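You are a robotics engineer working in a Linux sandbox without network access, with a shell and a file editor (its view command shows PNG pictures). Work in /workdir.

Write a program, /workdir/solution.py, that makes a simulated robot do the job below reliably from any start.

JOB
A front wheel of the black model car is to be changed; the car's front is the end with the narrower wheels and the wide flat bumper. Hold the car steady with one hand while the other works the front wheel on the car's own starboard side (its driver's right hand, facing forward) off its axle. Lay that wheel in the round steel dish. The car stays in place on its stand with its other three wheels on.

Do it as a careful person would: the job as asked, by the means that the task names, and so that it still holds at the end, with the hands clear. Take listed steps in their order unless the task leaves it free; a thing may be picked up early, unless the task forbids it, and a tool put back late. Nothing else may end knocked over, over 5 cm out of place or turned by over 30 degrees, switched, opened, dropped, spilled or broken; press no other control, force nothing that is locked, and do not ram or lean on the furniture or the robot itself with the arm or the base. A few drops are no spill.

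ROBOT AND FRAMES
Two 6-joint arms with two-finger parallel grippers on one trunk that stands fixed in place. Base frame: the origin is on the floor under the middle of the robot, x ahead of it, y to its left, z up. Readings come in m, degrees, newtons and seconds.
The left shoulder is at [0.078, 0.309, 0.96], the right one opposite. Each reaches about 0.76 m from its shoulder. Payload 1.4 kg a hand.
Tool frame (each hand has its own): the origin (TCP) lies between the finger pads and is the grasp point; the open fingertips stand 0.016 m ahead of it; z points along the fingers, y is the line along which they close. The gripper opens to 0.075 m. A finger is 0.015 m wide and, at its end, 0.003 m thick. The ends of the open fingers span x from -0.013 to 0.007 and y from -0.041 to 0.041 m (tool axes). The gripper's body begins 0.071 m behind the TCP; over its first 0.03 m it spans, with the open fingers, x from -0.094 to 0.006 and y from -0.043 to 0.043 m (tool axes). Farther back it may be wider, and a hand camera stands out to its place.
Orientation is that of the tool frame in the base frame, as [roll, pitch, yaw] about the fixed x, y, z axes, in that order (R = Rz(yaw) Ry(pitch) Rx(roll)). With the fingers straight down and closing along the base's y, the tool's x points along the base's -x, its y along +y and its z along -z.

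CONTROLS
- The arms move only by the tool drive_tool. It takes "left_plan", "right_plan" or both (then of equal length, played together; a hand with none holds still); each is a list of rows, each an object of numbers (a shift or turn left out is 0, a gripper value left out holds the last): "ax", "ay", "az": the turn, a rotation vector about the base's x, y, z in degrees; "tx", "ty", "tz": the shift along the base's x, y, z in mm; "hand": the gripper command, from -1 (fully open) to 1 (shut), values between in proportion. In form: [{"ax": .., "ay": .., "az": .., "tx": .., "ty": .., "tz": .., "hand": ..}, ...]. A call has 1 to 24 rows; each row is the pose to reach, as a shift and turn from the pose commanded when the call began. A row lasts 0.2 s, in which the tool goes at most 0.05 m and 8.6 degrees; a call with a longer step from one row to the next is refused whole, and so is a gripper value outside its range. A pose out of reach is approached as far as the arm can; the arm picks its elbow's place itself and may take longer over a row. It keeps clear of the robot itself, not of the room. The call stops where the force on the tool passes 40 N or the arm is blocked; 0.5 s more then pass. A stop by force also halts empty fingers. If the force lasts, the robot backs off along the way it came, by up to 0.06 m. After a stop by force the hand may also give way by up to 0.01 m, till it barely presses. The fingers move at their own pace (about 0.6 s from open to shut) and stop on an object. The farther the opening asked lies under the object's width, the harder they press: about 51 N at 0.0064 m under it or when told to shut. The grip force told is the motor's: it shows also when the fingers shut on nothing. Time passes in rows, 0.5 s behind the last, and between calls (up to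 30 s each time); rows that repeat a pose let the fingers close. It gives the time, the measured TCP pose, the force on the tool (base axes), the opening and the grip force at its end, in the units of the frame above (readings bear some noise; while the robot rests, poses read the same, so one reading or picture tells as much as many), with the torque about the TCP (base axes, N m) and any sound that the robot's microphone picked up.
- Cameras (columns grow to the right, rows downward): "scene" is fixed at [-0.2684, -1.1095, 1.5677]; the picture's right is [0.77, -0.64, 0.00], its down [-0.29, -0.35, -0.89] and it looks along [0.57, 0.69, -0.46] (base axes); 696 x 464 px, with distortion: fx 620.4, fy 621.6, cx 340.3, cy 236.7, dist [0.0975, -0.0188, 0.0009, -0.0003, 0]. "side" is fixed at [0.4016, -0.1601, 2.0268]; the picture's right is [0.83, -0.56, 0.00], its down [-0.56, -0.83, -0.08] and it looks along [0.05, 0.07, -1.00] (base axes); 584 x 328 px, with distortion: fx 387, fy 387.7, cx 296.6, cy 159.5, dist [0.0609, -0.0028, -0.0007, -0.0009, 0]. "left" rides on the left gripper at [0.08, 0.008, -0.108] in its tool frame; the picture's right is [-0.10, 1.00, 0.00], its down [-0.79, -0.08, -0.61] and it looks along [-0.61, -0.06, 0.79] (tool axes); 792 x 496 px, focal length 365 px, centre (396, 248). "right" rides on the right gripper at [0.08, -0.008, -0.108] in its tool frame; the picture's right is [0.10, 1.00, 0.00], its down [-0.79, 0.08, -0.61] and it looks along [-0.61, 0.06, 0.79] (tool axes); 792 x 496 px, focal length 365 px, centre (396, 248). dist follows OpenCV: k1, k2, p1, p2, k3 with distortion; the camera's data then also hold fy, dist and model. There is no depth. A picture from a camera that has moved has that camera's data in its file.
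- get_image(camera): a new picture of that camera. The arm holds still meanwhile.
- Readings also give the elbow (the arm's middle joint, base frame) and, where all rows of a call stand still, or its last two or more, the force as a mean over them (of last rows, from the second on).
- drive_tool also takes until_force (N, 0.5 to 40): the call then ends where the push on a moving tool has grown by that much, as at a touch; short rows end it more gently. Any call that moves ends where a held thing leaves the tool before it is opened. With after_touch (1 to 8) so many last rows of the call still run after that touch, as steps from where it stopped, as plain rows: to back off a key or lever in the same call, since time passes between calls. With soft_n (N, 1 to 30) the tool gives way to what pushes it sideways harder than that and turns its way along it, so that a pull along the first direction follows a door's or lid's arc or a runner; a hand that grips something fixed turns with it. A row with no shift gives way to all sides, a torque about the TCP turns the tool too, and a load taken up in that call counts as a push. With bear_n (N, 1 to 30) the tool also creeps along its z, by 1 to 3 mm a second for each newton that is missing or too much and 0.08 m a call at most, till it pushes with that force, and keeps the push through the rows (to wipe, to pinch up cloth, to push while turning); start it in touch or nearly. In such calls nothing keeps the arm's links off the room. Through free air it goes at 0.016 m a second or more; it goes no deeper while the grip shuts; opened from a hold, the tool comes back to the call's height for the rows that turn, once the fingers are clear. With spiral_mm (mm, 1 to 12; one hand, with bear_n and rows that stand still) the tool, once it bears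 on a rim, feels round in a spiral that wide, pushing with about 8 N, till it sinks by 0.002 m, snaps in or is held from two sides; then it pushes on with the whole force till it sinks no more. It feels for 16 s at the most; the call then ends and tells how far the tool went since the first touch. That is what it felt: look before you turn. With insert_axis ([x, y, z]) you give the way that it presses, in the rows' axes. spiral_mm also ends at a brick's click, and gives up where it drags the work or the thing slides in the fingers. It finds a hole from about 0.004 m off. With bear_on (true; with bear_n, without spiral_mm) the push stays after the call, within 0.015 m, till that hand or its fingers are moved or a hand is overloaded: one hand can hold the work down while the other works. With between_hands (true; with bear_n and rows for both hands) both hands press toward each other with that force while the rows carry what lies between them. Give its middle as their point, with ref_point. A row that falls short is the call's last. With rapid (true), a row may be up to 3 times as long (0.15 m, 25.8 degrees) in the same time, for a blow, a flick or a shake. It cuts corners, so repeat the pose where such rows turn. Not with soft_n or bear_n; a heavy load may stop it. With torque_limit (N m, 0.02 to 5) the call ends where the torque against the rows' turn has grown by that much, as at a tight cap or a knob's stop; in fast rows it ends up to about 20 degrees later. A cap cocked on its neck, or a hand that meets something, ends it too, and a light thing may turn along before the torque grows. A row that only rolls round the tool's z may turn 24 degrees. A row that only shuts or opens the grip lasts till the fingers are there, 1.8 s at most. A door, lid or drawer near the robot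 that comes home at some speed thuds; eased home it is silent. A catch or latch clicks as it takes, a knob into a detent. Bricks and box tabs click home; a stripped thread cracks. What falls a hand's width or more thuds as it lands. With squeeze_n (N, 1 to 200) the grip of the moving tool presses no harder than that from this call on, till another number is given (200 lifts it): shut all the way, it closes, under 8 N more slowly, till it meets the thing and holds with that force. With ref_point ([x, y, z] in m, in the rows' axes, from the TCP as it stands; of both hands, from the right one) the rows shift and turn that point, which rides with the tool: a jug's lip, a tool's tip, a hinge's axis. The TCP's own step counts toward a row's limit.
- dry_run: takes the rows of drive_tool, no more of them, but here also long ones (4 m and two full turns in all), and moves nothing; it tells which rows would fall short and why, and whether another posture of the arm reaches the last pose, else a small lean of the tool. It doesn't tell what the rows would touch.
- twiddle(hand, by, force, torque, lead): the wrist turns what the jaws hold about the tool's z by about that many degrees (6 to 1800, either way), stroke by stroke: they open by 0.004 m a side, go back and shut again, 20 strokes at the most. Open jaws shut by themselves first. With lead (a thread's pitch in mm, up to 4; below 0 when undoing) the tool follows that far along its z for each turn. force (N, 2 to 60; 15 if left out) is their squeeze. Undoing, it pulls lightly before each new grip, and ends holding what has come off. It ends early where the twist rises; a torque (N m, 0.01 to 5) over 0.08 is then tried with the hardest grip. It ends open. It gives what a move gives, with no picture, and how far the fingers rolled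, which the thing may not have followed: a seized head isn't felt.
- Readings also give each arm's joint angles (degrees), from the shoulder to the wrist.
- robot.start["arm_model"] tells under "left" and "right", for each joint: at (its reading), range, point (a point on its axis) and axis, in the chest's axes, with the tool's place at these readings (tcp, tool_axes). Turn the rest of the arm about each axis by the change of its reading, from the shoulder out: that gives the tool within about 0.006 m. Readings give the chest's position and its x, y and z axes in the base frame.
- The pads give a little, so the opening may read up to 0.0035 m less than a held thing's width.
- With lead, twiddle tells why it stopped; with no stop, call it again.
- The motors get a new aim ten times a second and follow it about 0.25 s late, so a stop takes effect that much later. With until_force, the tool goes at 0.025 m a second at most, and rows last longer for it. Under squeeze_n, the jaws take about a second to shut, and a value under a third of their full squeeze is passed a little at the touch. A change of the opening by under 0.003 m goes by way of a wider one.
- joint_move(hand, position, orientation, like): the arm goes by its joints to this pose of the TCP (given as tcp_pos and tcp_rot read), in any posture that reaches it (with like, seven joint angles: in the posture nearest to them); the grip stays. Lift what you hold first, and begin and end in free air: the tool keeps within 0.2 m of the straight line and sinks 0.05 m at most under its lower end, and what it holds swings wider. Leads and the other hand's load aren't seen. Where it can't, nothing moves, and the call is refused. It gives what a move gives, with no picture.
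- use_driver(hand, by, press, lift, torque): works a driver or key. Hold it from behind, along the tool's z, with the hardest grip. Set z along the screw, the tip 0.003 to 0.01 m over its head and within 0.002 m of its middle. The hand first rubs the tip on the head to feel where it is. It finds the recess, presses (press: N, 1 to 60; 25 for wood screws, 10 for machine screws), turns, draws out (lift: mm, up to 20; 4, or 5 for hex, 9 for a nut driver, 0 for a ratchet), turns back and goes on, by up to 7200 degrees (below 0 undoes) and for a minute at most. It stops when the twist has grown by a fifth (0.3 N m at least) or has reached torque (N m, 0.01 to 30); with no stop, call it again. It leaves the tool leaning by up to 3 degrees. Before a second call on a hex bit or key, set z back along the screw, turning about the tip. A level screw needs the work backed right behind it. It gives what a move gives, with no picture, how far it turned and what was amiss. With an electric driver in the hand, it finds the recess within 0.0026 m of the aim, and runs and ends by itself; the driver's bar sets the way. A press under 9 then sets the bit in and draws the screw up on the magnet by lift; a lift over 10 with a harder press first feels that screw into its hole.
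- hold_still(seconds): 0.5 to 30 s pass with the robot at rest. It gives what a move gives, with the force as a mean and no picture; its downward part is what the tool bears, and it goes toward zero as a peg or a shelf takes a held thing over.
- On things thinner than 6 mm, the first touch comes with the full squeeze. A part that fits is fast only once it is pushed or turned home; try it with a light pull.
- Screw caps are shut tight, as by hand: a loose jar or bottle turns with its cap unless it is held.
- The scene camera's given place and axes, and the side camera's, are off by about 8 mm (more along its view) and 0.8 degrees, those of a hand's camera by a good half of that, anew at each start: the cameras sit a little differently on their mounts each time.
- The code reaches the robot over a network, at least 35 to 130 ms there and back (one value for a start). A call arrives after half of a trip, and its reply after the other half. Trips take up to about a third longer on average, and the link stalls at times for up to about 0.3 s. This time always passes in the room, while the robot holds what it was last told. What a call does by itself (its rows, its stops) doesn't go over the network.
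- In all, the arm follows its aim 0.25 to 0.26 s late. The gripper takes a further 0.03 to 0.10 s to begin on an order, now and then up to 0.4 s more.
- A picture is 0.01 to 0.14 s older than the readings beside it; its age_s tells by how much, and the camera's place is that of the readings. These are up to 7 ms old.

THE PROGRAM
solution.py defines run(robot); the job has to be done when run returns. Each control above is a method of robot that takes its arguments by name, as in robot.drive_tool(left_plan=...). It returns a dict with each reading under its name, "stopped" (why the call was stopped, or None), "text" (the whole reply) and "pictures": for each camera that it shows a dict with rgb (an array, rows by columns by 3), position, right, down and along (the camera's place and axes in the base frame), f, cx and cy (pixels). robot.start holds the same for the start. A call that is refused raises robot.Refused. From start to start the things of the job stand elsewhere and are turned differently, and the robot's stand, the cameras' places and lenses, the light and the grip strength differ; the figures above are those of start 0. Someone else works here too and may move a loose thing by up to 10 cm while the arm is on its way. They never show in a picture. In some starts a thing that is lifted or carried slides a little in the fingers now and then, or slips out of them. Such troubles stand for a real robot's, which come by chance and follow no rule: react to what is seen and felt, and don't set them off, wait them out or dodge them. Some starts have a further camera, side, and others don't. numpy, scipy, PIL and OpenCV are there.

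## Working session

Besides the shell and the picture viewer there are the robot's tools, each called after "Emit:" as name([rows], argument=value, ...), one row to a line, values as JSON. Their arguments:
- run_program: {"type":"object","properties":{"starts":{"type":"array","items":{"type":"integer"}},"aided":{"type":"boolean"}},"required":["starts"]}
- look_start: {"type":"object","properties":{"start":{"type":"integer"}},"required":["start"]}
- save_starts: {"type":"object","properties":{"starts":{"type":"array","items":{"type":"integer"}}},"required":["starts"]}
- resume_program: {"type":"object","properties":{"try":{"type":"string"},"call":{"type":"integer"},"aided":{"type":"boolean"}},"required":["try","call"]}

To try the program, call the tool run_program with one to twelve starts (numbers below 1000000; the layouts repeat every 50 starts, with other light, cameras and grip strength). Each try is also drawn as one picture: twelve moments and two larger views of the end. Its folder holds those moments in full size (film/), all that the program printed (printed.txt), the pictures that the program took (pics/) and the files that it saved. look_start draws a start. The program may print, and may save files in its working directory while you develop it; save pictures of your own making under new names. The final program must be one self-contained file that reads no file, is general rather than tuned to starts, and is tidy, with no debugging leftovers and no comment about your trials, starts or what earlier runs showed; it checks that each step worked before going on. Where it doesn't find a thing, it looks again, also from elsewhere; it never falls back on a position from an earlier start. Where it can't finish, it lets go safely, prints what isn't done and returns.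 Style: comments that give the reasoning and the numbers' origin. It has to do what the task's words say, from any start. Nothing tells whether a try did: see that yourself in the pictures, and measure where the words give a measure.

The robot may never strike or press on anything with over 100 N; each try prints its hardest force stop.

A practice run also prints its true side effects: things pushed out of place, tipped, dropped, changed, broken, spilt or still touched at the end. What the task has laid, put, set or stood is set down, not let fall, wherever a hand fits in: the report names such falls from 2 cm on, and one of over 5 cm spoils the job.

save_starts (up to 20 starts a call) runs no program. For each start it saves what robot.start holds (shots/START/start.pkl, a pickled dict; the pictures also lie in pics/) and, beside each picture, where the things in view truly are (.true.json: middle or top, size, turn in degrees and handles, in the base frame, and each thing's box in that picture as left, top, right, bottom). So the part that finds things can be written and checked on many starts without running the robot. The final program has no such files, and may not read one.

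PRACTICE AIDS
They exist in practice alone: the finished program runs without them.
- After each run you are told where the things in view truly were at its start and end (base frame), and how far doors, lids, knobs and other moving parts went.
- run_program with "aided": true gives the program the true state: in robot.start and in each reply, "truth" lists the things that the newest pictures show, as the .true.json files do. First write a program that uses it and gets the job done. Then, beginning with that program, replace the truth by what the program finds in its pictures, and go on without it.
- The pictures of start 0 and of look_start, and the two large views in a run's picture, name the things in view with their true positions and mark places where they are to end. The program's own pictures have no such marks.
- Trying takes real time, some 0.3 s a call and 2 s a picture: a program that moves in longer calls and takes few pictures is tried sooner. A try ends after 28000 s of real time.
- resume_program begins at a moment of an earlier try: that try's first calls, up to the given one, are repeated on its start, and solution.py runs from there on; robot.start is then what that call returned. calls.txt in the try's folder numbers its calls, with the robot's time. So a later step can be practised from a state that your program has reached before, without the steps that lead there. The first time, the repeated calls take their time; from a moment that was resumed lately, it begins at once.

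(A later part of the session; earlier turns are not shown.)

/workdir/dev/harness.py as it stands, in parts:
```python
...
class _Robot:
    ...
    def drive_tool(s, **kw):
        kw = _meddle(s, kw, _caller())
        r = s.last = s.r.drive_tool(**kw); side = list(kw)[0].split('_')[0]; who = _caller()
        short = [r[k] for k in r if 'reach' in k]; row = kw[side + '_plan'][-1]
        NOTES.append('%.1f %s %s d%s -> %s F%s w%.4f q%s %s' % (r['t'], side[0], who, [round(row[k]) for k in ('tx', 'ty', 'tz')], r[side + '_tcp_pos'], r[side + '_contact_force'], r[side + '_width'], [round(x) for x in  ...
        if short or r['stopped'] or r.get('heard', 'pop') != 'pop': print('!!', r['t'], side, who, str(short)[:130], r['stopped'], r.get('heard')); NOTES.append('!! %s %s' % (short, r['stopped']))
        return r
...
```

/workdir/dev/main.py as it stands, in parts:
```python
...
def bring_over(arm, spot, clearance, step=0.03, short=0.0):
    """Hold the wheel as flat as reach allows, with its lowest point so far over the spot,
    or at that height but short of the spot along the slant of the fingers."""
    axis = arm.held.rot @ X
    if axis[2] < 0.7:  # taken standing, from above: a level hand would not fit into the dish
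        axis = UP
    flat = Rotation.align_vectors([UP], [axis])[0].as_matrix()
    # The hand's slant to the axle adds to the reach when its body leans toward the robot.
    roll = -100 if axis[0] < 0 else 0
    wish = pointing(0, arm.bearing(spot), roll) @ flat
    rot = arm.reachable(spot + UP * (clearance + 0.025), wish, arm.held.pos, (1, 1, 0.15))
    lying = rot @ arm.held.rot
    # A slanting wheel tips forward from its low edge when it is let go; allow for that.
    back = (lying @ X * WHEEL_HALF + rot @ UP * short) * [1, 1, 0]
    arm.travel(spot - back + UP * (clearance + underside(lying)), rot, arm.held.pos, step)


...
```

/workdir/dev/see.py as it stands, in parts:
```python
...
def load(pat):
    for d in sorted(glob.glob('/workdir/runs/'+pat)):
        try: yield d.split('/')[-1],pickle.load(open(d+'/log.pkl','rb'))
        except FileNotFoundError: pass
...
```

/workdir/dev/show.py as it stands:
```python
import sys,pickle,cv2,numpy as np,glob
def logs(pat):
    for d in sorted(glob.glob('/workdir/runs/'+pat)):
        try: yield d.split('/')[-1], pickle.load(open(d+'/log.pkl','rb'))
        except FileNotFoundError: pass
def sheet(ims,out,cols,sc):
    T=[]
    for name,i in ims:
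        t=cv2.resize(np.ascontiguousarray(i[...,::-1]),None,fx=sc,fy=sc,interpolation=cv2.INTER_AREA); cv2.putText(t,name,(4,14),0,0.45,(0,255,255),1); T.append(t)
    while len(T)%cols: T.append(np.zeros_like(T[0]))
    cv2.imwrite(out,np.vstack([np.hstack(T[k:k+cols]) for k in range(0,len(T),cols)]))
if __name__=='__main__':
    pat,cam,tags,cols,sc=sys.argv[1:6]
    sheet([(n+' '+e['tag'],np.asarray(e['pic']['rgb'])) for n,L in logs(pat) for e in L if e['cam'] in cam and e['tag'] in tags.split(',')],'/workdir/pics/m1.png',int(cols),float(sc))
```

View /workdir/runs/040_start305/film.png

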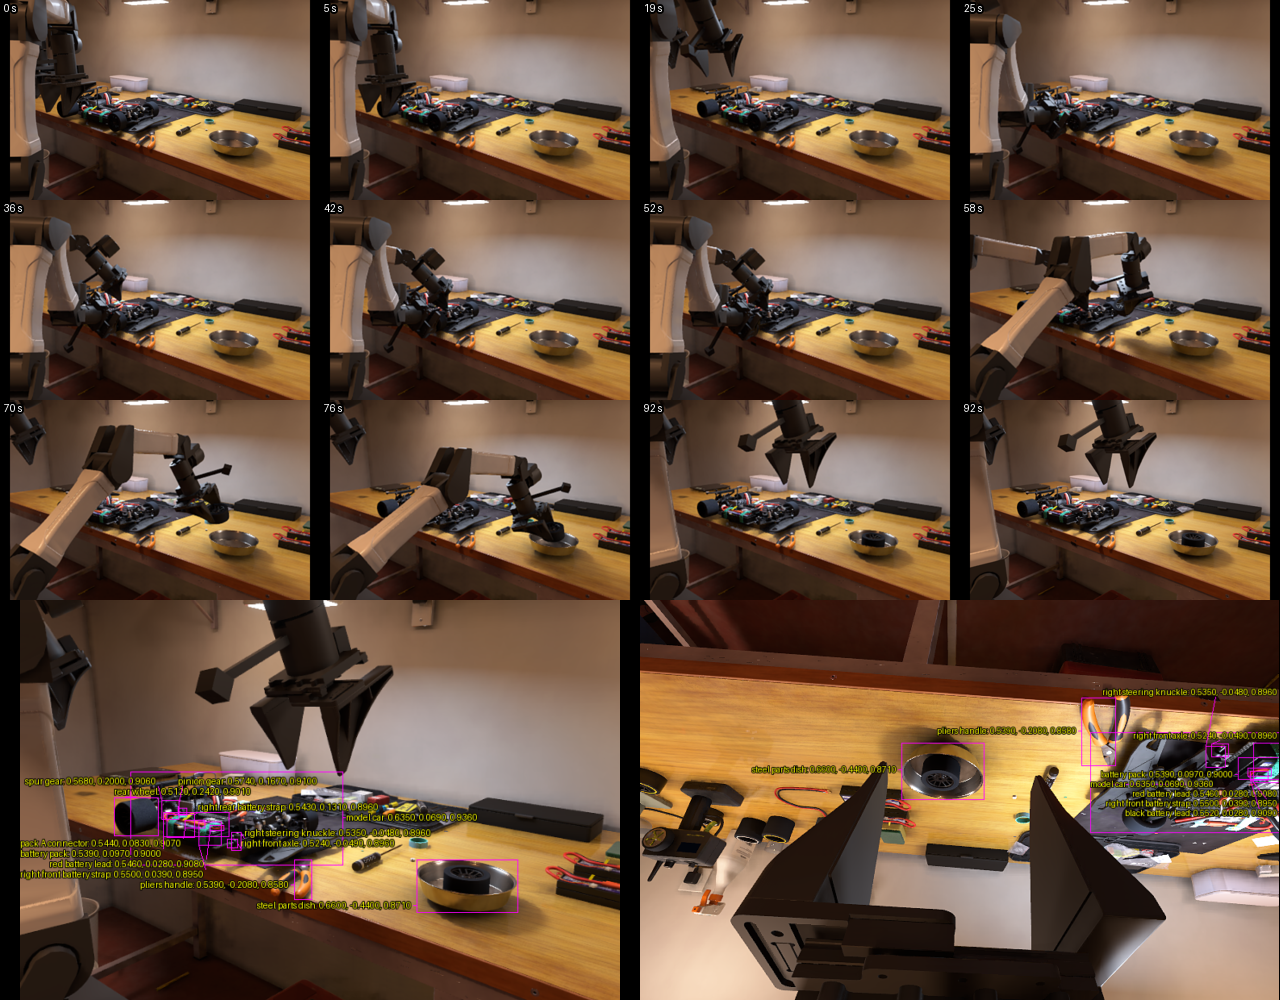

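```bash
cd /workdir && sed -i 's/roll = -100 if axis/roll = 100 if axis/' dev/main.py && cat dev/main.py dev/harness.py > solution.py
```

```text
(no output)
```

Emit:
run_program(starts=[313,317,341,347,319,321,322,325])

```text
start 313: the program ran to its end; ended at 88 s after 65 calls; force stops 0; side effects: none; picture: runs/041_start313/film.png
truly, at the start (base frame, m): model car middle [0.584, 0.119, 0.936], turned -90.0 degrees; right front axle middle [0.472, 0.003, 0.896], turned to -0.0 degrees (shut 0.0, open 360.0); steel parts dish middle [0.697, -0.356, 0.871], turned 75.0 degrees; pack A connector middle [0.493, 0.134, 0.907], turned to -0.0 degrees (shut 0.0, open 40.0); right rear battery strap middle [0.493, 0.183, 0.896], turned -90.0 degrees; right battery plug middle [0.494, 0.11, 0.907], turned 3.0 degrees; rear wheel middle [0.462, 0.294, 0.901], turned -86.0 degrees; battery pack middle [0.488, 0.148, 0.9], turned -87.0 degrees; right front battery strap middle [0.499, 0.09, 0.895], turned -90.0 degrees; black battery lead middle [0.5, 0.079, 0.909]; pinion gear middle [0.523, 0.218, 0.91], turned to -0.0 degrees (shut 0.0, open 360.0); front wheel middle [0.478, 0.003, 0.896], turned -86.0 degrees; spur gear middle [0.518, 0.251, 0.906], turned to 0.0 degrees (shut 0.0, open 360.0); pliers middle [0.496, -0.127, 0.857], turned -153.0 degrees; right steering knuckle middle [0.484, 0.003, 0.896], turned to 0.0 degrees (shut -14.0, open 14.0); pliers handle middle [0.489, -0.158, 0.858], turned to 0.0 degrees (shut 0.0, open 32.0)
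truly, at the end (base frame, m): model car middle [0.586, 0.119, 0.936], turned -90.0 degrees; right front axle middle [0.474, 0.001, 0.896], turned to -0.4 degrees (shut 0.0, open 360.0); steel parts dish middle [0.697, -0.357, 0.871], turned 74.0 degrees; pack A connector middle [0.494, 0.133, 0.907], turned to -0.0 degrees (shut 0.0, open 40.0); right rear battery strap middle [0.494, 0.181, 0.896], turned -90.0 degrees; right battery plug middle [0.496, 0.109, 0.907], turned 4.0 degrees; red battery lead middle [0.496, 0.078, 0.907]; battery pack middle [0.489, 0.147, 0.9], turned -86.0 degrees; rear wheel middle [0.462, 0.293, 0.901], turned -86.0 degrees; black battery lead middle [0.502, 0.078, 0.909]; right front battery strap middle [0.5, 0.089, 0.895], turned -90.0 degrees; pinion gear middle [0.524, 0.217, 0.91], turned to -2.5 degrees (shut 0.0, open 360.0); spur gear middle [0.518, 0.25, 0.906], turned to 0.9 degrees (shut 0.0, open 360.0); car power switch middle [0.541, 0.086, 0.915], slid to 0.0 (shut 0.0, open 0.004); right steering knuckle middle [0.486, 0.002, 0.896], turned to -0.1 degrees (shut -14.0, open 14.0); cooling fan middle [0.573, 0.135, 0.916], turned to 0.0 degrees (shut 0.0, open 360.0)
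truly, parts that move: right front axle turns from 0 (shut) to 360 (open) degrees: -0 at the start, -0.4 to -0 on the way, -0.4 at the end; pack A connector turns from 0 (shut) to 40 (open) degrees: -0 at the start, -0 to -0 on the way, -0 at the end; pinion gear turns from 0 (shut) to 360 (open) degrees: -0 at the start, -2.5 to -0 on the way, -2.5 at the end; spur gear turns from 0 (shut) to 360 (open) degrees: 0 at the start, 0 to 0.9 on the way, 0.9 at the end; right steering knuckle turns from -14 (shut) to 14 (open) degrees: 0 at the start, -0.1 to 0 on the way, -0.1 at the end; pliers handle turns from 0 (shut) to 32 (open) degrees: 0 at the start, 0 to 0 on the way, 0 at the end; car power switch slides from 0 (shut) to 4 (open) mm: 0 at the start, 0 to 0 on the way, 0 at the end; cooling fan turns from 0 (shut) to 360 (open) degrees: 0 at the start, 0 to 0 on the way, 0 at the end
The starboard front wheel is off the car and lies in the dish.

start 317: the program ran to its end; ended at 87 s after 62 calls; force stops 0; side effects: none; picture: runs/041_start317/film.png
truly, at the start (base frame, m): model car middle [0.584, 0.069, 0.936], turned -90.0 degrees; right front axle middle [0.472, -0.047, 0.896], turned to -0.0 degrees (shut 0.0, open 360.0); steel parts dish middle [0.688, -0.385, 0.871], turned -72.0 degrees; right rear axle middle [0.458, 0.244, 0.901], turned to -0.0 degrees (shut 0.0, open 360.0); rear wheel middle [0.462, 0.244, 0.901], turned -86.0 degrees; right rear battery strap middle [0.493, 0.133, 0.896], turned -90.0 degrees; pack A connector middle [0.493, 0.084, 0.907], turned to -0.0 degrees (shut 0.0, open 40.0); battery pack middle [0.488, 0.098, 0.9], turned -86.0 degrees; right battery plug middle [0.494, 0.06,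 0.907], turned 4.0 degrees; pinion gear middle [0.523, 0.168, 0.91], turned to -0.0 degrees (shut 0.0, open 360.0); spur gear middle [0.518, 0.201, 0.906], turned to 0.0 degrees (shut 0.0, open 360.0); right front battery strap middle [0.499, 0.04, 0.895], turned -90.0 degrees; front wheel middle [0.478, -0.047, 0.896], turned -86.0 degrees; right steering knuckle middle [0.484, -0.047, 0.896], turned to 0.0 degrees (shut -14.0, open 14.0); pliers middle [0.496, -0.177, 0.857], turned -153.0 degrees; body clip middle [0.531, -0.096, 0.914], turned -65.0 degrees
truly, at the end (base frame, m): model car middle [0.586, 0.069, 0.936], turned -89.0 degrees; right front axle middle [0.475, -0.049, 0.896], turned to 0.2 degrees (shut 0.0, open 360.0); steel parts dish middle [0.688, -0.386, 0.871], turned -73.0 degrees; rear wheel middle [0.462, 0.242, 0.901], turned -86.0 degrees; right rear battery strap middle [0.494, 0.131, 0.896], turned -89.0 degrees; pack A connector middle [0.494, 0.083, 0.907], turned to -0.0 degrees (shut 0.0, open 40.0); pinion gear middle [0.524, 0.167, 0.91], turned to 1.4 degrees (shut 0.0, open 360.0); spur gear middle [0.518, 0.2, 0.906], turned to -0.5 degrees (shut 0.0, open 360.0); right battery plug middle [0.496, 0.058, 0.907], turned 4.0 degrees; battery pack middle [0.489, 0.097, 0.9], turned -86.0 degrees; red battery lead middle [0.496, 0.027, 0.907]; right front battery strap middle [0.501, 0.038, 0.895], turned -89.0 degrees; black battery lead middle [0.502, 0.027, 0.909]; car power switch middle [0.542, 0.036, 0.915], slid to 0.0 (shut 0.0, open 0.004); cooling fan middle [0.573, 0.085, 0.916], turned to 0.0 degrees (shut 0.0, open 360.0); right steering knuckle middle [0.486, -0.048, 0.896], turned to -0.0 degrees (shut -14.0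, open 14.0)
truly, parts that move: right front axle turns from 0 (shut) to 360 (open) degrees: -0 at the start, -0 to 0.3 on the way, 0.2 at the end; right rear axle turns from 0 (shut) to 360 (open) degrees: -0 at the start, -0 to -0 on the way, -0 at the end; pack A connector turns from 0 (shut) to 40 (open) degrees: -0 at the start, -0 to -0 on the way, -0 at the end; pinion gear turns from 0 (shut) to 360 (open) degrees: -0 at the start, -0 to 1.4 on the way, 1.4 at the end; spur gear turns from 0 (shut) to 360 (open) degrees: 0 at the start, -0.5 to 0 on the way, -0.5 at the end; right steering knuckle turns from -14 (shut) to 14 (open) degrees: 0 at the start, 0 to 0.1 on the way, -0 at the end; right body post turns from -90 (shut) to 90 (open) degrees: -0 at the start, -0 to -0 on the way, 0 at the end; pliers handle turns from 0 (shut) to 32 (open) degrees: 0 at the start, 0 to 0 on the way, 0 at the end
The starboard front wheel is off the car and lies in the dish.

start 341: the program ran to its end; ended at 83 s after 60 calls; force stops 0; side effects: none; picture: runs/041_start341/film.png
truly, at the start (base frame, m): model car middle [0.634, 0.019, 0.936], turned -90.0 degrees; right front axle middle [0.522, -0.098, 0.896], turned to -0.0 degrees (shut 0.0, open 360.0); steel parts dish middle [0.655, -0.466, 0.871], turned 108.0 degrees; right rear axle middle [0.508, 0.194, 0.901], turned to -0.0 degrees (shut 0.0, open 360.0); rear wheel middle [0.512, 0.194, 0.901], turned -86.0 degrees; front wheel middle [0.528, -0.097, 0.896], turned -86.0 degrees; right rear battery strap middle [0.543, 0.083, 0.896], turned -90.0 degrees; right steering knuckle middle [0.534, -0.097, 0.896], turned to 0.0 degrees (shut -14.0, open 14.0); pack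 A connector middle [0.543, 0.034, 0.907], turned to -0.0 degrees (shut 0.0, open 40.0); battery pack middle [0.538, 0.048, 0.9], turned -87.0 degrees; spur gear middle [0.568, 0.151, 0.906], turned to 0.0 degrees (shut 0.0, open 360.0); pliers middle [0.546, -0.227, 0.857], turned -153.0 degrees; right battery plug middle [0.544, 0.01, 0.907], turned 3.0 degrees; pinion gear middle [0.573, 0.118, 0.91], turned to -0.0 degrees (shut 0.0, open 360.0); body clip middle [0.581, -0.146, 0.914], turned -65.0 degrees; red battery lead middle [0.544, -0.021, 0.908]
truly, at the end (base frame, m): model car middle [0.636, 0.018, 0.936], turned -89.0 degrees; right front axle middle [0.525, -0.1, 0.896], turned to 0.0 degrees (shut 0.0, open 360.0); steel parts dish middle [0.655, -0.467, 0.871], turned 107.0 degrees; rear wheel middle [0.512, 0.192, 0.901], turned -86.0 degrees; right rear battery strap middle [0.544, 0.081, 0.896], turned -89.0 degrees; spur gear middle [0.568, 0.15, 0.906], turned to -0.1 degrees (shut 0.0, open 360.0); pinion gear middle [0.574, 0.116, 0.91], turned to 0.3 degrees (shut 0.0, open 360.0); pack A connector middle [0.544, 0.032, 0.907], turned to -0.0 degrees (shut 0.0, open 40.0); right battery plug middle [0.546, 0.008, 0.907], turned 4.0 degrees; battery pack middle [0.539, 0.046, 0.9], turned -86.0 degrees; red battery lead middle [0.546, -0.023, 0.907]; right front battery strap middle [0.55, -0.012, 0.895], turned -89.0 degrees; black battery lead middle [0.552, -0.023, 0.909]; pliers handle middle [0.539, -0.258, 0.858], turned to 0.0 degrees (shut 0.0, open 32.0); pliers middle [0.546, -0.227, 0.857], turned -153.0 degrees; car power switch middle [0.591, -0.015, 0.915], slid to -0.0 (shut 0.0, open 0.004)
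truly, parts that move: right front axle turns from 0 (shut) to 360 (open) degrees: -0 at the start, -0 to -0 on the way, 0 at the end; right rear axle turns from 0 (shut) to 360 (open) degrees: -0 at the start, -0 to -0 on the way, -0 at the end; right steering knuckle turns from -14 (shut) to 14 (open) degrees: 0 at the start, -0.1 to 0.1 on the way, 0.1 at the end; pack A connector turns from 0 (shut) to 40 (open) degrees: -0 at the start, -0 to -0 on the way, -0 at the end; spur gear turns from 0 (shut) to 360 (open) degrees: 0 at the start, -0.1 to 0 on the way, -0.1 at the end; pinion gear turns from 0 (shut) to 360 (open) degrees: -0 at the start, -0 to 0.3 on the way, 0.3 at the end; pliers handle turns from 0 (shut) to 32 (open) degrees: 0 at the start, 0 to 0 on the way, 0 at the end; right body post turns from -90 (shut) to 90 (open) degrees: -0 at the start, -0 to -0 on the way, 0 at the end
The starboard front wheel is off the car and lies in the dish.

start 347: the program ran to its end; ended at 93 s after 64 calls; force stops 0; side effects: none; picture: runs/041_start347/film.png
truly, at the start (base frame, m): model car middle [0.634, 0.069, 0.936], turned -90.0 degrees; right front axle middle [0.522, -0.048, 0.896], turned to -0.0 degrees (shut 0.0, open 360.0); steel parts dish middle [0.679, -0.482, 0.871], turned -85.0 degrees; rear wheel middle [0.512, 0.244, 0.901], turned -86.0 degrees; right rear battery strap middle [0.543, 0.133, 0.896], turned -90.0 degrees; pack A connector middle [0.543, 0.084, 0.907], turned to -0.0 degrees (shut 0.0, open 40.0); right battery plug middle [0.544, 0.06, 0.907], turned 3.0 degrees; battery pack middle [0.538, 0.098, 0.9], turned -87.0 degrees; red battery lead middle [0.544, 0.029, 0.908]; right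 front battery strap middle [0.549, 0.04, 0.895], turned -90.0 degrees; pinion gear middle [0.573, 0.168, 0.91], turned to -0.0 degrees (shut 0.0, open 360.0); black battery lead middle [0.55, 0.029, 0.909]; spur gear middle [0.568, 0.201, 0.906], turned to 0.0 degrees (shut 0.0, open 360.0); front wheel middle [0.528, -0.047, 0.896], turned -86.0 degrees; right steering knuckle middle [0.534, -0.047, 0.896], turned to 0.0 degrees (shut -14.0, open 14.0); pliers middle [0.546, -0.177, 0.857], turned -153.0 degrees
truly, at the end (base frame, m): model car middle [0.636, 0.069, 0.936], turned -90.0 degrees; right front axle middle [0.524, -0.049, 0.896], turned to -0.6 degrees (shut 0.0, open 360.0); steel parts dish middle [0.679, -0.482, 0.871], turned -85.0 degrees; rear wheel middle [0.512, 0.242, 0.901], turned -86.0 degrees; right rear battery strap middle [0.544, 0.131, 0.896], turned -90.0 degrees; pack A connector middle [0.544, 0.083, 0.907], turned to -0.0 degrees (shut 0.0, open 40.0); right battery plug middle [0.546, 0.058, 0.907], turned 4.0 degrees; pinion gear middle [0.574, 0.167, 0.91], turned to -3.3 degrees (shut 0.0, open 360.0); battery pack middle [0.539, 0.097, 0.9], turned -86.0 degrees; spur gear middle [0.568, 0.2, 0.906], turned to 1.1 degrees (shut 0.0, open 360.0); red battery lead middle [0.546, 0.027, 0.908]; right front battery strap middle [0.55, 0.039, 0.895], turned -90.0 degrees; black battery lead middle [0.552, 0.028, 0.909]; car power switch middle [0.591, 0.036, 0.915], slid to 0.0 (shut 0.0, open 0.004); cooling fan middle [0.623, 0.085, 0.916], turned to 0.0 degrees (shut 0.0, open 360.0); right steering knuckle middle [0.535, -0.048, 0.896], turned to 0.2 degrees (shut -14.0, open 14.0)
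truly, parts that move: right front axle turns from 0 (shut) to 360 (open) degrees: -0 at the start, -0.6 to -0 on the way, -0.6 at the end; pack A connector turns from 0 (shut) to 40 (open) degrees: -0 at the start, -0 to -0 on the way, -0 at the end; pinion gear turns from 0 (shut) to 360 (open) degrees: -0 at the start, -3.3 to -0 on the way, -3.3 at the end; spur gear turns from 0 (shut) to 360 (open) degrees: 0 at the start, 0 to 1.1 on the way, 1.1 at the end; right steering knuckle turns from -14 (shut) to 14 (open) degrees: 0 at the start, 0 to 0.4 on the way, 0.2 at the end; pliers handle turns from 0 (shut) to 32 (open) degrees: 0 at the start, 0 to 0 on the way, 0 at the end; right body post turns from -90 (shut) to 90 (open) degrees: -0 at the start, -0 to -0 on the way, 0 at the end; right rear axle turns from 0 (shut) to 360 (open) degrees: -0 at the start, -0 to -0 on the way, -0 at the end
The starboard front wheel is off the car and lies in the dish.

start 319: the program ran to its end; ended at 86 s after 63 calls; force stops 0; side effects: none; picture: runs/041_start319/film.png
truly, at the start (base frame, m): model car middle [0.584, 0.069, 0.936], turned -90.0 degrees; steel parts dish middle [0.578, -0.362, 0.871], turned 90.0 degrees; rear wheel middle [0.462, 0.244, 0.901], turned -86.0 degrees; right rear battery strap middle [0.493, 0.133, 0.896], turned -90.0 degrees; pack A connector middle [0.493, 0.084, 0.907], turned to -0.0 degrees (shut 0.0, open 40.0); front wheel middle [0.478, -0.047, 0.896], turned -86.0 degrees; right battery plug middle [0.494, 0.06, 0.907], turned 3.0 degrees; battery pack middle [0.488, 0.098, 0.9], turned -87.0 degrees; pliers middle [0.496, -0.177, 0.857], turned -153.0 degrees; pinion gear middle [0.523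, 0.168, 0.91], turned to -0.0 degrees (shut 0.0, open 360.0); spur gear middle [0.518, 0.201, 0.906], turned to 0.0 degrees (shut 0.0, open 360.0); right front battery strap middle [0.499, 0.04, 0.895], turned -90.0 degrees; body clip middle [0.531, -0.096, 0.914], turned -65.0 degrees; pliers handle middle [0.489, -0.208, 0.858], turned to 0.0 degrees (shut 0.0, open 32.0); right body post middle [0.535, -0.095, 0.909], turned to -0.0 degrees (shut -90.0, open 90.0); cooling fan middle [0.572, 0.086, 0.916], turned to 0.0 degrees (shut 0.0, open 360.0)
truly, at the end (base frame, m): model car middle [0.586, 0.069, 0.936], turned -90.0 degrees; right front axle middle [0.474, -0.049, 0.896], turned to 0.1 degrees (shut 0.0, open 360.0); steel parts dish middle [0.578, -0.362, 0.871], turned 90.0 degrees; rear wheel middle [0.462, 0.242, 0.901], turned -86.0 degrees; right rear battery strap middle [0.494, 0.131, 0.896], turned -90.0 degrees; pack A connector middle [0.494, 0.083, 0.907], turned to -0.0 degrees (shut 0.0, open 40.0); pinion gear middle [0.524, 0.167, 0.91], turned to 0.3 degrees (shut 0.0, open 360.0); spur gear middle [0.518, 0.2, 0.906], turned to -0.1 degrees (shut 0.0, open 360.0); right battery plug middle [0.496, 0.058, 0.907], turned 4.0 degrees; battery pack middle [0.489, 0.097, 0.9], turned -86.0 degrees; red battery lead middle [0.496, 0.027, 0.908]; right front battery strap middle [0.5, 0.039, 0.895], turned -90.0 degrees; black battery lead middle [0.502, 0.028, 0.909]; car power switch middle [0.541, 0.036, 0.915], slid to 0.0 (shut 0.0, open 0.004); cooling fan middle [0.573, 0.085, 0.916], turned to 0.0 degrees (shut 0.0, open 360.0); right steering knuckle middle [0.486, -0.048, 0.896], turned to -0.3 degrees (shut -14.0, open 14.0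)
truly, parts that move: pack A connector turns from 0 (shut) to 40 (open) degrees: -0 at the start, -0 to -0 on the way, -0 at the end; pinion gear turns from 0 (shut) to 360 (open) degrees: -0 at the start, -0 to 0.3 on the way, 0.3 at the end; spur gear turns from 0 (shut) to 360 (open) degrees: 0 at the start, -0.1 to 0 on the way, -0.1 at the end; pliers handle turns from 0 (shut) to 32 (open) degrees: 0 at the start, 0 to 0 on the way, 0 at the end; right body post turns from -90 (shut) to 90 (open) degrees: -0 at the start, -0 to -0 on the way, 0 at the end; cooling fan turns from 0 (shut) to 360 (open) degrees: 0 at the start, 0 to 0 on the way, 0 at the end; right front axle turns from 0 (shut) to 360 (open) degrees: -0 at the start, -0 to 0.2 on the way, 0.1 at the end; right rear axle turns from 0 (shut) to 360 (open) degrees: -0 at the start, -0 to -0 on the way, -0 at the end
The starboard front wheel is off the car and lies in the dish.

start 321: the program ran to its end; ended at 89 s after 62 calls; force stops 0; side effects: none; picture: runs/041_start321/film.png
truly, at the start (base frame, m): model car middle [0.634, 0.119, 0.936], turned -90.0 degrees; right front axle middle [0.522, 0.003, 0.896], turned to -0.0 degrees (shut 0.0, open 360.0); steel parts dish middle [0.567, -0.425, 0.871], turned 19.0 degrees; pack A connector middle [0.543, 0.134, 0.907], turned to -0.0 degrees (shut 0.0, open 40.0); right rear battery strap middle [0.543, 0.183, 0.896], turned -90.0 degrees; right rear axle middle [0.508, 0.294, 0.901], turned to -0.0 degrees (shut 0.0, open 360.0); right battery plug middle [0.544, 0.11, 0.907], turned 4.0 degrees; rear wheel middle [0.512, 0.294, 0.901], turned -86.0 degrees; battery pack middle [0.538, 0.148, 0.9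], turned -86.0 degrees; red battery lead middle [0.544, 0.079, 0.908]; right front battery strap middle [0.549, 0.09, 0.895], turned -90.0 degrees; black battery lead middle [0.55, 0.079, 0.909]; pinion gear middle [0.573, 0.218, 0.91], turned to -0.0 degrees (shut 0.0, open 360.0); front wheel middle [0.528, 0.003, 0.896], turned -86.0 degrees; spur gear middle [0.568, 0.251, 0.906], turned to 0.0 degrees (shut 0.0, open 360.0); pliers middle [0.546, -0.127, 0.857], turned -153.0 degrees
truly, at the end (base frame, m): model car middle [0.636, 0.119, 0.936], turned -90.0 degrees; right front axle middle [0.524, 0.001, 0.896], turned to -0.3 degrees (shut 0.0, open 360.0); steel parts dish middle [0.567, -0.425, 0.871], turned 19.0 degrees; pack A connector middle [0.544, 0.133, 0.907], turned to -0.0 degrees (shut 0.0, open 40.0); right rear battery strap middle [0.544, 0.181, 0.896], turned -90.0 degrees; right battery plug middle [0.546, 0.108, 0.907], turned 4.0 degrees; rear wheel middle [0.512, 0.292, 0.901], turned -86.0 degrees; red battery lead middle [0.546, 0.077, 0.908]; battery pack middle [0.539, 0.147, 0.9], turned -86.0 degrees; black battery lead middle [0.552, 0.077, 0.909]; right front battery strap middle [0.55, 0.088, 0.895], turned -90.0 degrees; pinion gear middle [0.574, 0.217, 0.91], turned to -1.8 degrees (shut 0.0, open 360.0); spur gear middle [0.568, 0.25, 0.906], turned to 0.6 degrees (shut 0.0, open 360.0); front wheel middle [0.566, -0.422, 0.881], turned 180.0 degrees; car power switch middle [0.591, 0.086, 0.915], slid to 0.0 (shut 0.0, open 0.004); right steering knuckle middle [0.536, 0.002, 0.896], turned to -0.0 degrees (shut -14.0, open 14.0)
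truly, parts that move: right front axle turns from 0 (shut) to 360 (open) degrees: -0 at the start, -0.3 to -0 on the way, -0.3 at the end; pack A connector turns from 0 (shut) to 40 (open) degrees: -0 at the start, -0 to -0 on the way, -0 at the end; right rear axle turns from 0 (shut) to 360 (open) degrees: -0 at the start, -0 to -0 on the way, -0 at the end; pinion gear turns from 0 (shut) to 360 (open) degrees: -0 at the start, -1.8 to -0 on the way, -1.8 at the end; spur gear turns from 0 (shut) to 360 (open) degrees: 0 at the start, 0 to 0.6 on the way, 0.6 at the end; pliers handle turns from 0 (shut) to 32 (open) degrees: 0 at the start, 0 to 0 on the way, 0 at the end; cooling fan turns from 0 (shut) to 360 (open) degrees: 0 at the start, 0 to 0 on the way, -0 at the end; right body post turns from -90 (shut) to 90 (open) degrees: -0 at the start, -0 to -0 on the way, -0 at the end
The starboard front wheel is off the car and lies in the dish.

start 322: the program ran to its end; ended at 93 s after 66 calls; force stops 0; side effects: none; picture: runs/041_start322/film.png
truly, at the start (base frame, m): model car middle [0.584, 0.019, 0.936], turned -90.0 degrees; right front axle middle [0.472, -0.097, 0.896], turned to -0.0 degrees (shut 0.0, open 360.0); steel parts dish middle [0.553, -0.465, 0.871], turned -29.0 degrees; front wheel middle [0.478, -0.097, 0.896], turned -86.0 degrees; right steering knuckle middle [0.484, -0.097, 0.896], turned to 0.0 degrees (shut -14.0, open 14.0); right rear axle middle [0.458, 0.194, 0.901], turned to -0.0 degrees (shut 0.0, open 360.0); rear wheel middle [0.462, 0.194, 0.901], turned -86.0 degrees; pliers middle [0.496, -0.227, 0.857], turned -153.0 degrees; body clip middle [0.531, -0.146, 0.914], turned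 -65.0 degrees; right rear battery strap middle [0.493, 0.083, 0.896], turned -90.0 degrees; pack A connector middle [0.493, 0.034, 0.907], turned to -0.0 degrees (shut 0.0, open 40.0); pliers handle middle [0.489, -0.258, 0.858], turned to 0.0 degrees (shut 0.0, open 32.0); right body post middle [0.535, -0.145, 0.909], turned to -0.0 degrees (shut -90.0, open 90.0); red battery lead middle [0.494, -0.021, 0.908]; battery pack middle [0.488, 0.048, 0.9], turned -87.0 degrees; right battery plug middle [0.494, 0.01, 0.907], turned 3.0 degrees
truly, at the end (base frame, m): model car middle [0.585, 0.019, 0.936], turned -90.0 degrees; right front axle middle [0.473, -0.099, 0.896], turned to -0.3 degrees (shut 0.0, open 360.0); steel parts dish middle [0.553, -0.465, 0.871], turned -29.0 degrees; rear wheel middle [0.462, 0.193, 0.901], turned -86.0 degrees; spur gear middle [0.518, 0.151, 0.906], turned to 0.5 degrees (shut 0.0, open 360.0); right rear battery strap middle [0.493, 0.082, 0.896], turned -90.0 degrees; pinion gear middle [0.524, 0.117, 0.91], turned to -1.5 degrees (shut 0.0, open 360.0); pack A connector middle [0.493, 0.033, 0.907], turned to -0.0 degrees (shut 0.0, open 40.0); battery pack middle [0.489, 0.047, 0.9], turned -86.0 degrees; right battery plug middle [0.495, 0.009, 0.907], turned 4.0 degrees; red battery lead middle [0.495, -0.022, 0.907]; right front battery strap middle [0.499, -0.011, 0.895], turned -90.0 degrees; black battery lead middle [0.501, -0.022, 0.909]; front wheel middle [0.556, -0.464, 0.881], turned 174.0 degrees; car power switch middle [0.541, -0.014, 0.915], slid to 0.0 (shut 0.0, open 0.004); pliers handle middle [0.489, -0.258, 0.858], turned to 0.0 degrees (shut 0.0, open 32.0)
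truly, parts that move: right front axle turns from 0 (shut) to 360 (open) degrees: -0 at the start, -0.3 to -0 on the way, -0.3 at the end; right steering knuckle turns from -14 (shut) to 14 (open) degrees: 0 at the start, 0 to 0.9 on the way, 0.9 at the end; right rear axle turns from 0 (shut) to 360 (open) degrees: -0 at the start, -0 to -0 on the way, -0 at the end; pack A connector turns from 0 (shut) to 40 (open) degrees: -0 at the start, -0 to -0 on the way, -0 at the end; pliers handle turns from 0 (shut) to 32 (open) degrees: 0 at the start, 0 to 0 on the way, 0 at the end; right body post turns from -90 (shut) to 90 (open) degrees: -0 at the start, -0 to -0 on the way, 0 at the end; spur gear turns from 0 (shut) to 360 (open) degrees: 0 at the start, 0 to 0.5 on the way, 0.5 at the end; pinion gear turns from 0 (shut) to 360 (open) degrees: -0 at the start, -1.5 to -0 on the way, -1.5 at the end
The starboard front wheel is off the car and lies in the dish.

start 325: the program ran to its end; ended at 89 s after 64 calls; force stops 0; side effects: none; picture: runs/041_start325/film.png
truly, at the start (base frame, m): model car middle [0.534, 0.119, 0.936], turned -90.0 degrees; right front axle middle [0.422, 0.003, 0.896], turned to -0.0 degrees (shut 0.0, open 360.0); steel parts dish middle [0.474, -0.369, 0.871], turned 14.0 degrees; right rear battery strap middle [0.443, 0.183, 0.896], turned -90.0 degrees; pack A connector middle [0.443, 0.134, 0.907], turned to -0.0 degrees (shut 0.0, open 40.0); right battery plug middle [0.444, 0.11, 0.907], turned 4.0 degrees; rear wheel middle [0.412, 0.294, 0.901], turned -86.0 degrees; battery pack middle [0.438, 0.148, 0.9], turned -86.0 degrees; right front battery strap middle [0.449, 0.09, 0.895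], turned -90.0 degrees; pinion gear middle [0.473, 0.218, 0.91], turned to -0.0 degrees (shut 0.0, open 360.0); spur gear middle [0.468, 0.251, 0.906], turned to 0.0 degrees (shut 0.0, open 360.0); pliers middle [0.446, -0.127, 0.857], turned -153.0 degrees; front wheel middle [0.428, 0.003, 0.896], turned -86.0 degrees; car power switch middle [0.49, 0.087, 0.915], slid to 0.0 (shut 0.0, open 0.004); pliers handle middle [0.439, -0.158, 0.858], turned to 0.0 degrees (shut 0.0, open 32.0); body clip middle [0.481, -0.046, 0.914], turned -65.0 degrees
truly, at the end (base frame, m): model car middle [0.536, 0.118, 0.936], turned -89.0 degrees; right front axle middle [0.425, 0.001, 0.896], turned to -0.4 degrees (shut 0.0, open 360.0); steel parts dish middle [0.474, -0.369, 0.871], turned 14.0 degrees; pack A connector middle [0.444, 0.133, 0.907], turned to -0.0 degrees (shut 0.0, open 40.0); right rear battery strap middle [0.444, 0.181, 0.896], turned -89.0 degrees; red battery lead middle [0.446, 0.077, 0.908]; black battery lead middle [0.452, 0.077, 0.909]; battery pack middle [0.439, 0.146, 0.9], turned -86.0 degrees; right front battery strap middle [0.45, 0.088, 0.895], turned -89.0 degrees; pinion gear middle [0.474, 0.217, 0.91], turned to -2.4 degrees (shut 0.0, open 360.0); rear wheel middle [0.412, 0.292, 0.901], turned -86.0 degrees; spur gear middle [0.468, 0.25, 0.906], turned to 0.8 degrees (shut 0.0, open 360.0); car power switch middle [0.491, 0.086, 0.915], slid to 0.0 (shut 0.0, open 0.004); front wheel middle [0.475, -0.366, 0.881], turned -169.0 degrees; right steering knuckle middle [0.436, 0.001, 0.896], turned to -0.3 degrees (shut -14.0, open 14.0); car stand middle [0.523, 0.117, 0.863], turned -90.0 degrees
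truly, parts that move: right front axle turns from 0 (shut) to 360 (open) degrees: -0 at the start, -0.4 to -0 on the way, -0.4 at the end; pack A connector turns from 0 (shut) to 40 (open) degrees: -0 at the start, -0 to -0 on the way, -0 at the end; pinion gear turns from 0 (shut) to 360 (open) degrees: -0 at the start, -2.4 to -0 on the way, -2.4 at the end; spur gear turns from 0 (shut) to 360 (open) degrees: 0 at the start, 0 to 0.8 on the way, 0.8 at the end; car power switch slides from 0 (shut) to 4 (open) mm: 0 at the start, 0 to 0 on the way, 0 at the end; pliers handle turns from 0 (shut) to 32 (open) degrees: 0 at the start, 0 to 0 on the way, 0 at the end; right body post turns from -90 (shut) to 90 (open) degrees: -0 at the start, -0 to -0 on the way, 0 at the end; cooling fan turns from 0 (shut) to 360 (open) degrees: 0 at the start, 0 to 0 on the way, 0 at the end
The starboard front wheel is off the car and lies in the dish.
```

```bash
cd /workdir && cp dev/main.py dev/main_v41.py && cat > dev/ends.py <<'E'
import sys,glob,cv2,numpy as np
sys.path.insert(0,'/workdir/dev')
from show import sheet
ims=[]
for p in sys.argv[1:]:
    for d in sorted(glob.glob('/workdir/runs/'+p)):
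        f=sorted(glob.glob(d+'/film/*.png'))[-1]
        ims.append((d.split('/')[-1],np.ascontiguousarray(cv2.imread(f)[120:400,130:,::-1])))
sheet(ims,'/workdir/pics/m1.png',3,0.8)
E
python dev/ends.py '041_*'; grep -h -E "look_past_wheel DISH|set_down WHEEL|find_dish LOOSE" runs/041*/notes.txt | awk '{for(i=1;i<=NF;i++) if($i ~ /^d\[/) printf "%s%s ", substr($3,1,1), $(i-1); if ($3=="LOOSE_WHEEL") print ""}'
```

```text
D0.71 D0.83 D0.84 W0.35 L0.86 
D0.82 D0.81 D0.83 W0.30 L0.85 
D0.81 D0.83 D0.85 W0.17 L0.66 
D0.68 D0.69 D0.70 W0.29 L0.72 
D0.75 D0.79 D0.79 W0.28 L0.72 
D0.68 D0.74 D0.72 W0.26 L0.65 
D0.81 D0.81 D0.85 W0.26 L0.80 
D0.83 D0.83 D0.85 W0.34 L0.86 
```

View /workdir/pics/m1.png

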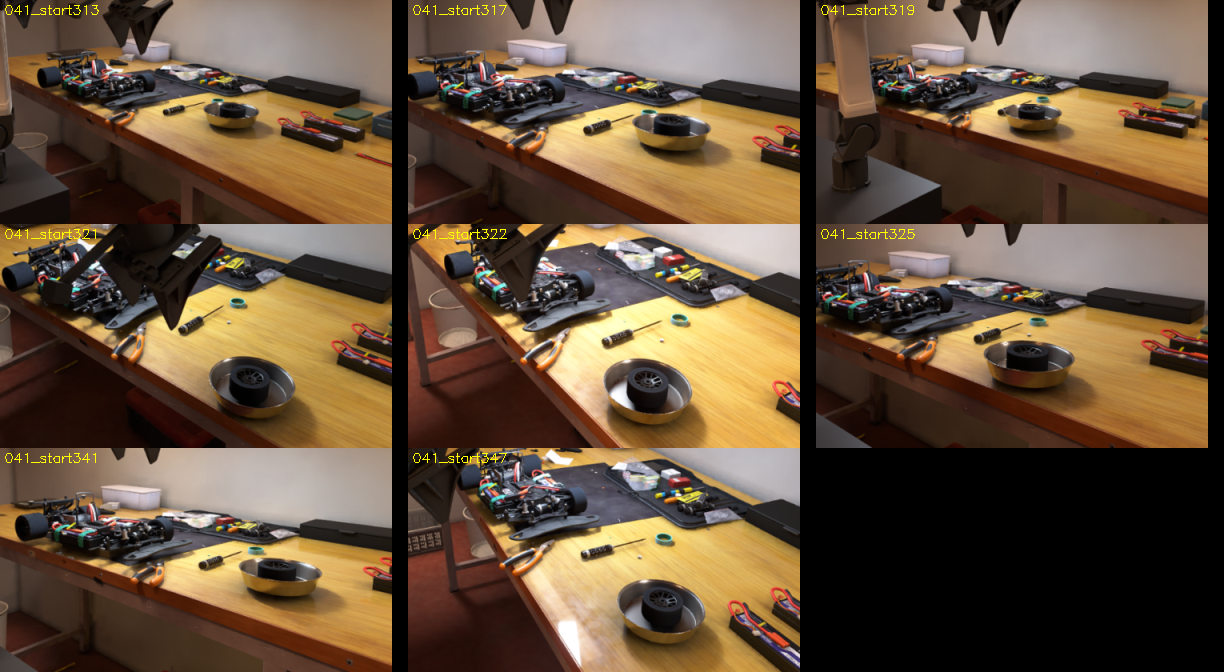

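```bash
cd /workdir && cat > dev/drop.py <<'E'

def _meddle(s, kw, who):
    dish = [t for t in s.start['truth'] if 'dish' in t['name']][0]
    key = int(round(dish['middle'][0] * 1000))
    where, frac = min({697: (0, 0.35), 688: (0, 0.5), 655: (0, 0.65), 679: (0, 0.8), 578: (0, 1.0), 567: (1, 0.35), 553: (1, 0.6), 474: (1, 0.7)}.items(), key=lambda kv: abs(kv[0] - key))[1]
    rows = kw.get('right_plan', [])
    if ['take_over_bench', 'sight_dish/bring_over'][where] in who and len(rows) > 8 and not hasattr(s, 'dropped'):
        s.dropped = True
        k = int(len(rows) * frac); print('drop', where, 'at', k, 'of', len(rows))
        s.r.drive_tool(right_plan=rows[:k] + [dict(rows[k - 1], hand=-1)] * 4)
        return dict(right_plan=[dict(tx=0, ty=0, tz=0, hand=1)] * 4)
    return kw
E
python - <<'E'
import pickle
L=pickle.load(open('/workdir/runs/037_start55/log.pkl','rb'))
print([t for t in L[3]['truth'] if 'dish' in t['name']])
E
cat dev/main.py dev/harness.py dev/drop.py > solution.py
```

```text
[{'name': 'steel parts dish', 'centre': [0.66, -0.441, 0.871], 'size': [0.15, 0.146, 0.042], 'yaw': -100.0, 'tilt': 0, 'foot_top_z': [0.85, 0.892]}]
```

```bash
cd /workdir && sed -i "s/dish\['middle'\]/dish['centre']/" dev/drop.py && cat dev/main.py dev/harness.py dev/drop.py > solution.py
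```

```text
(no output)
```

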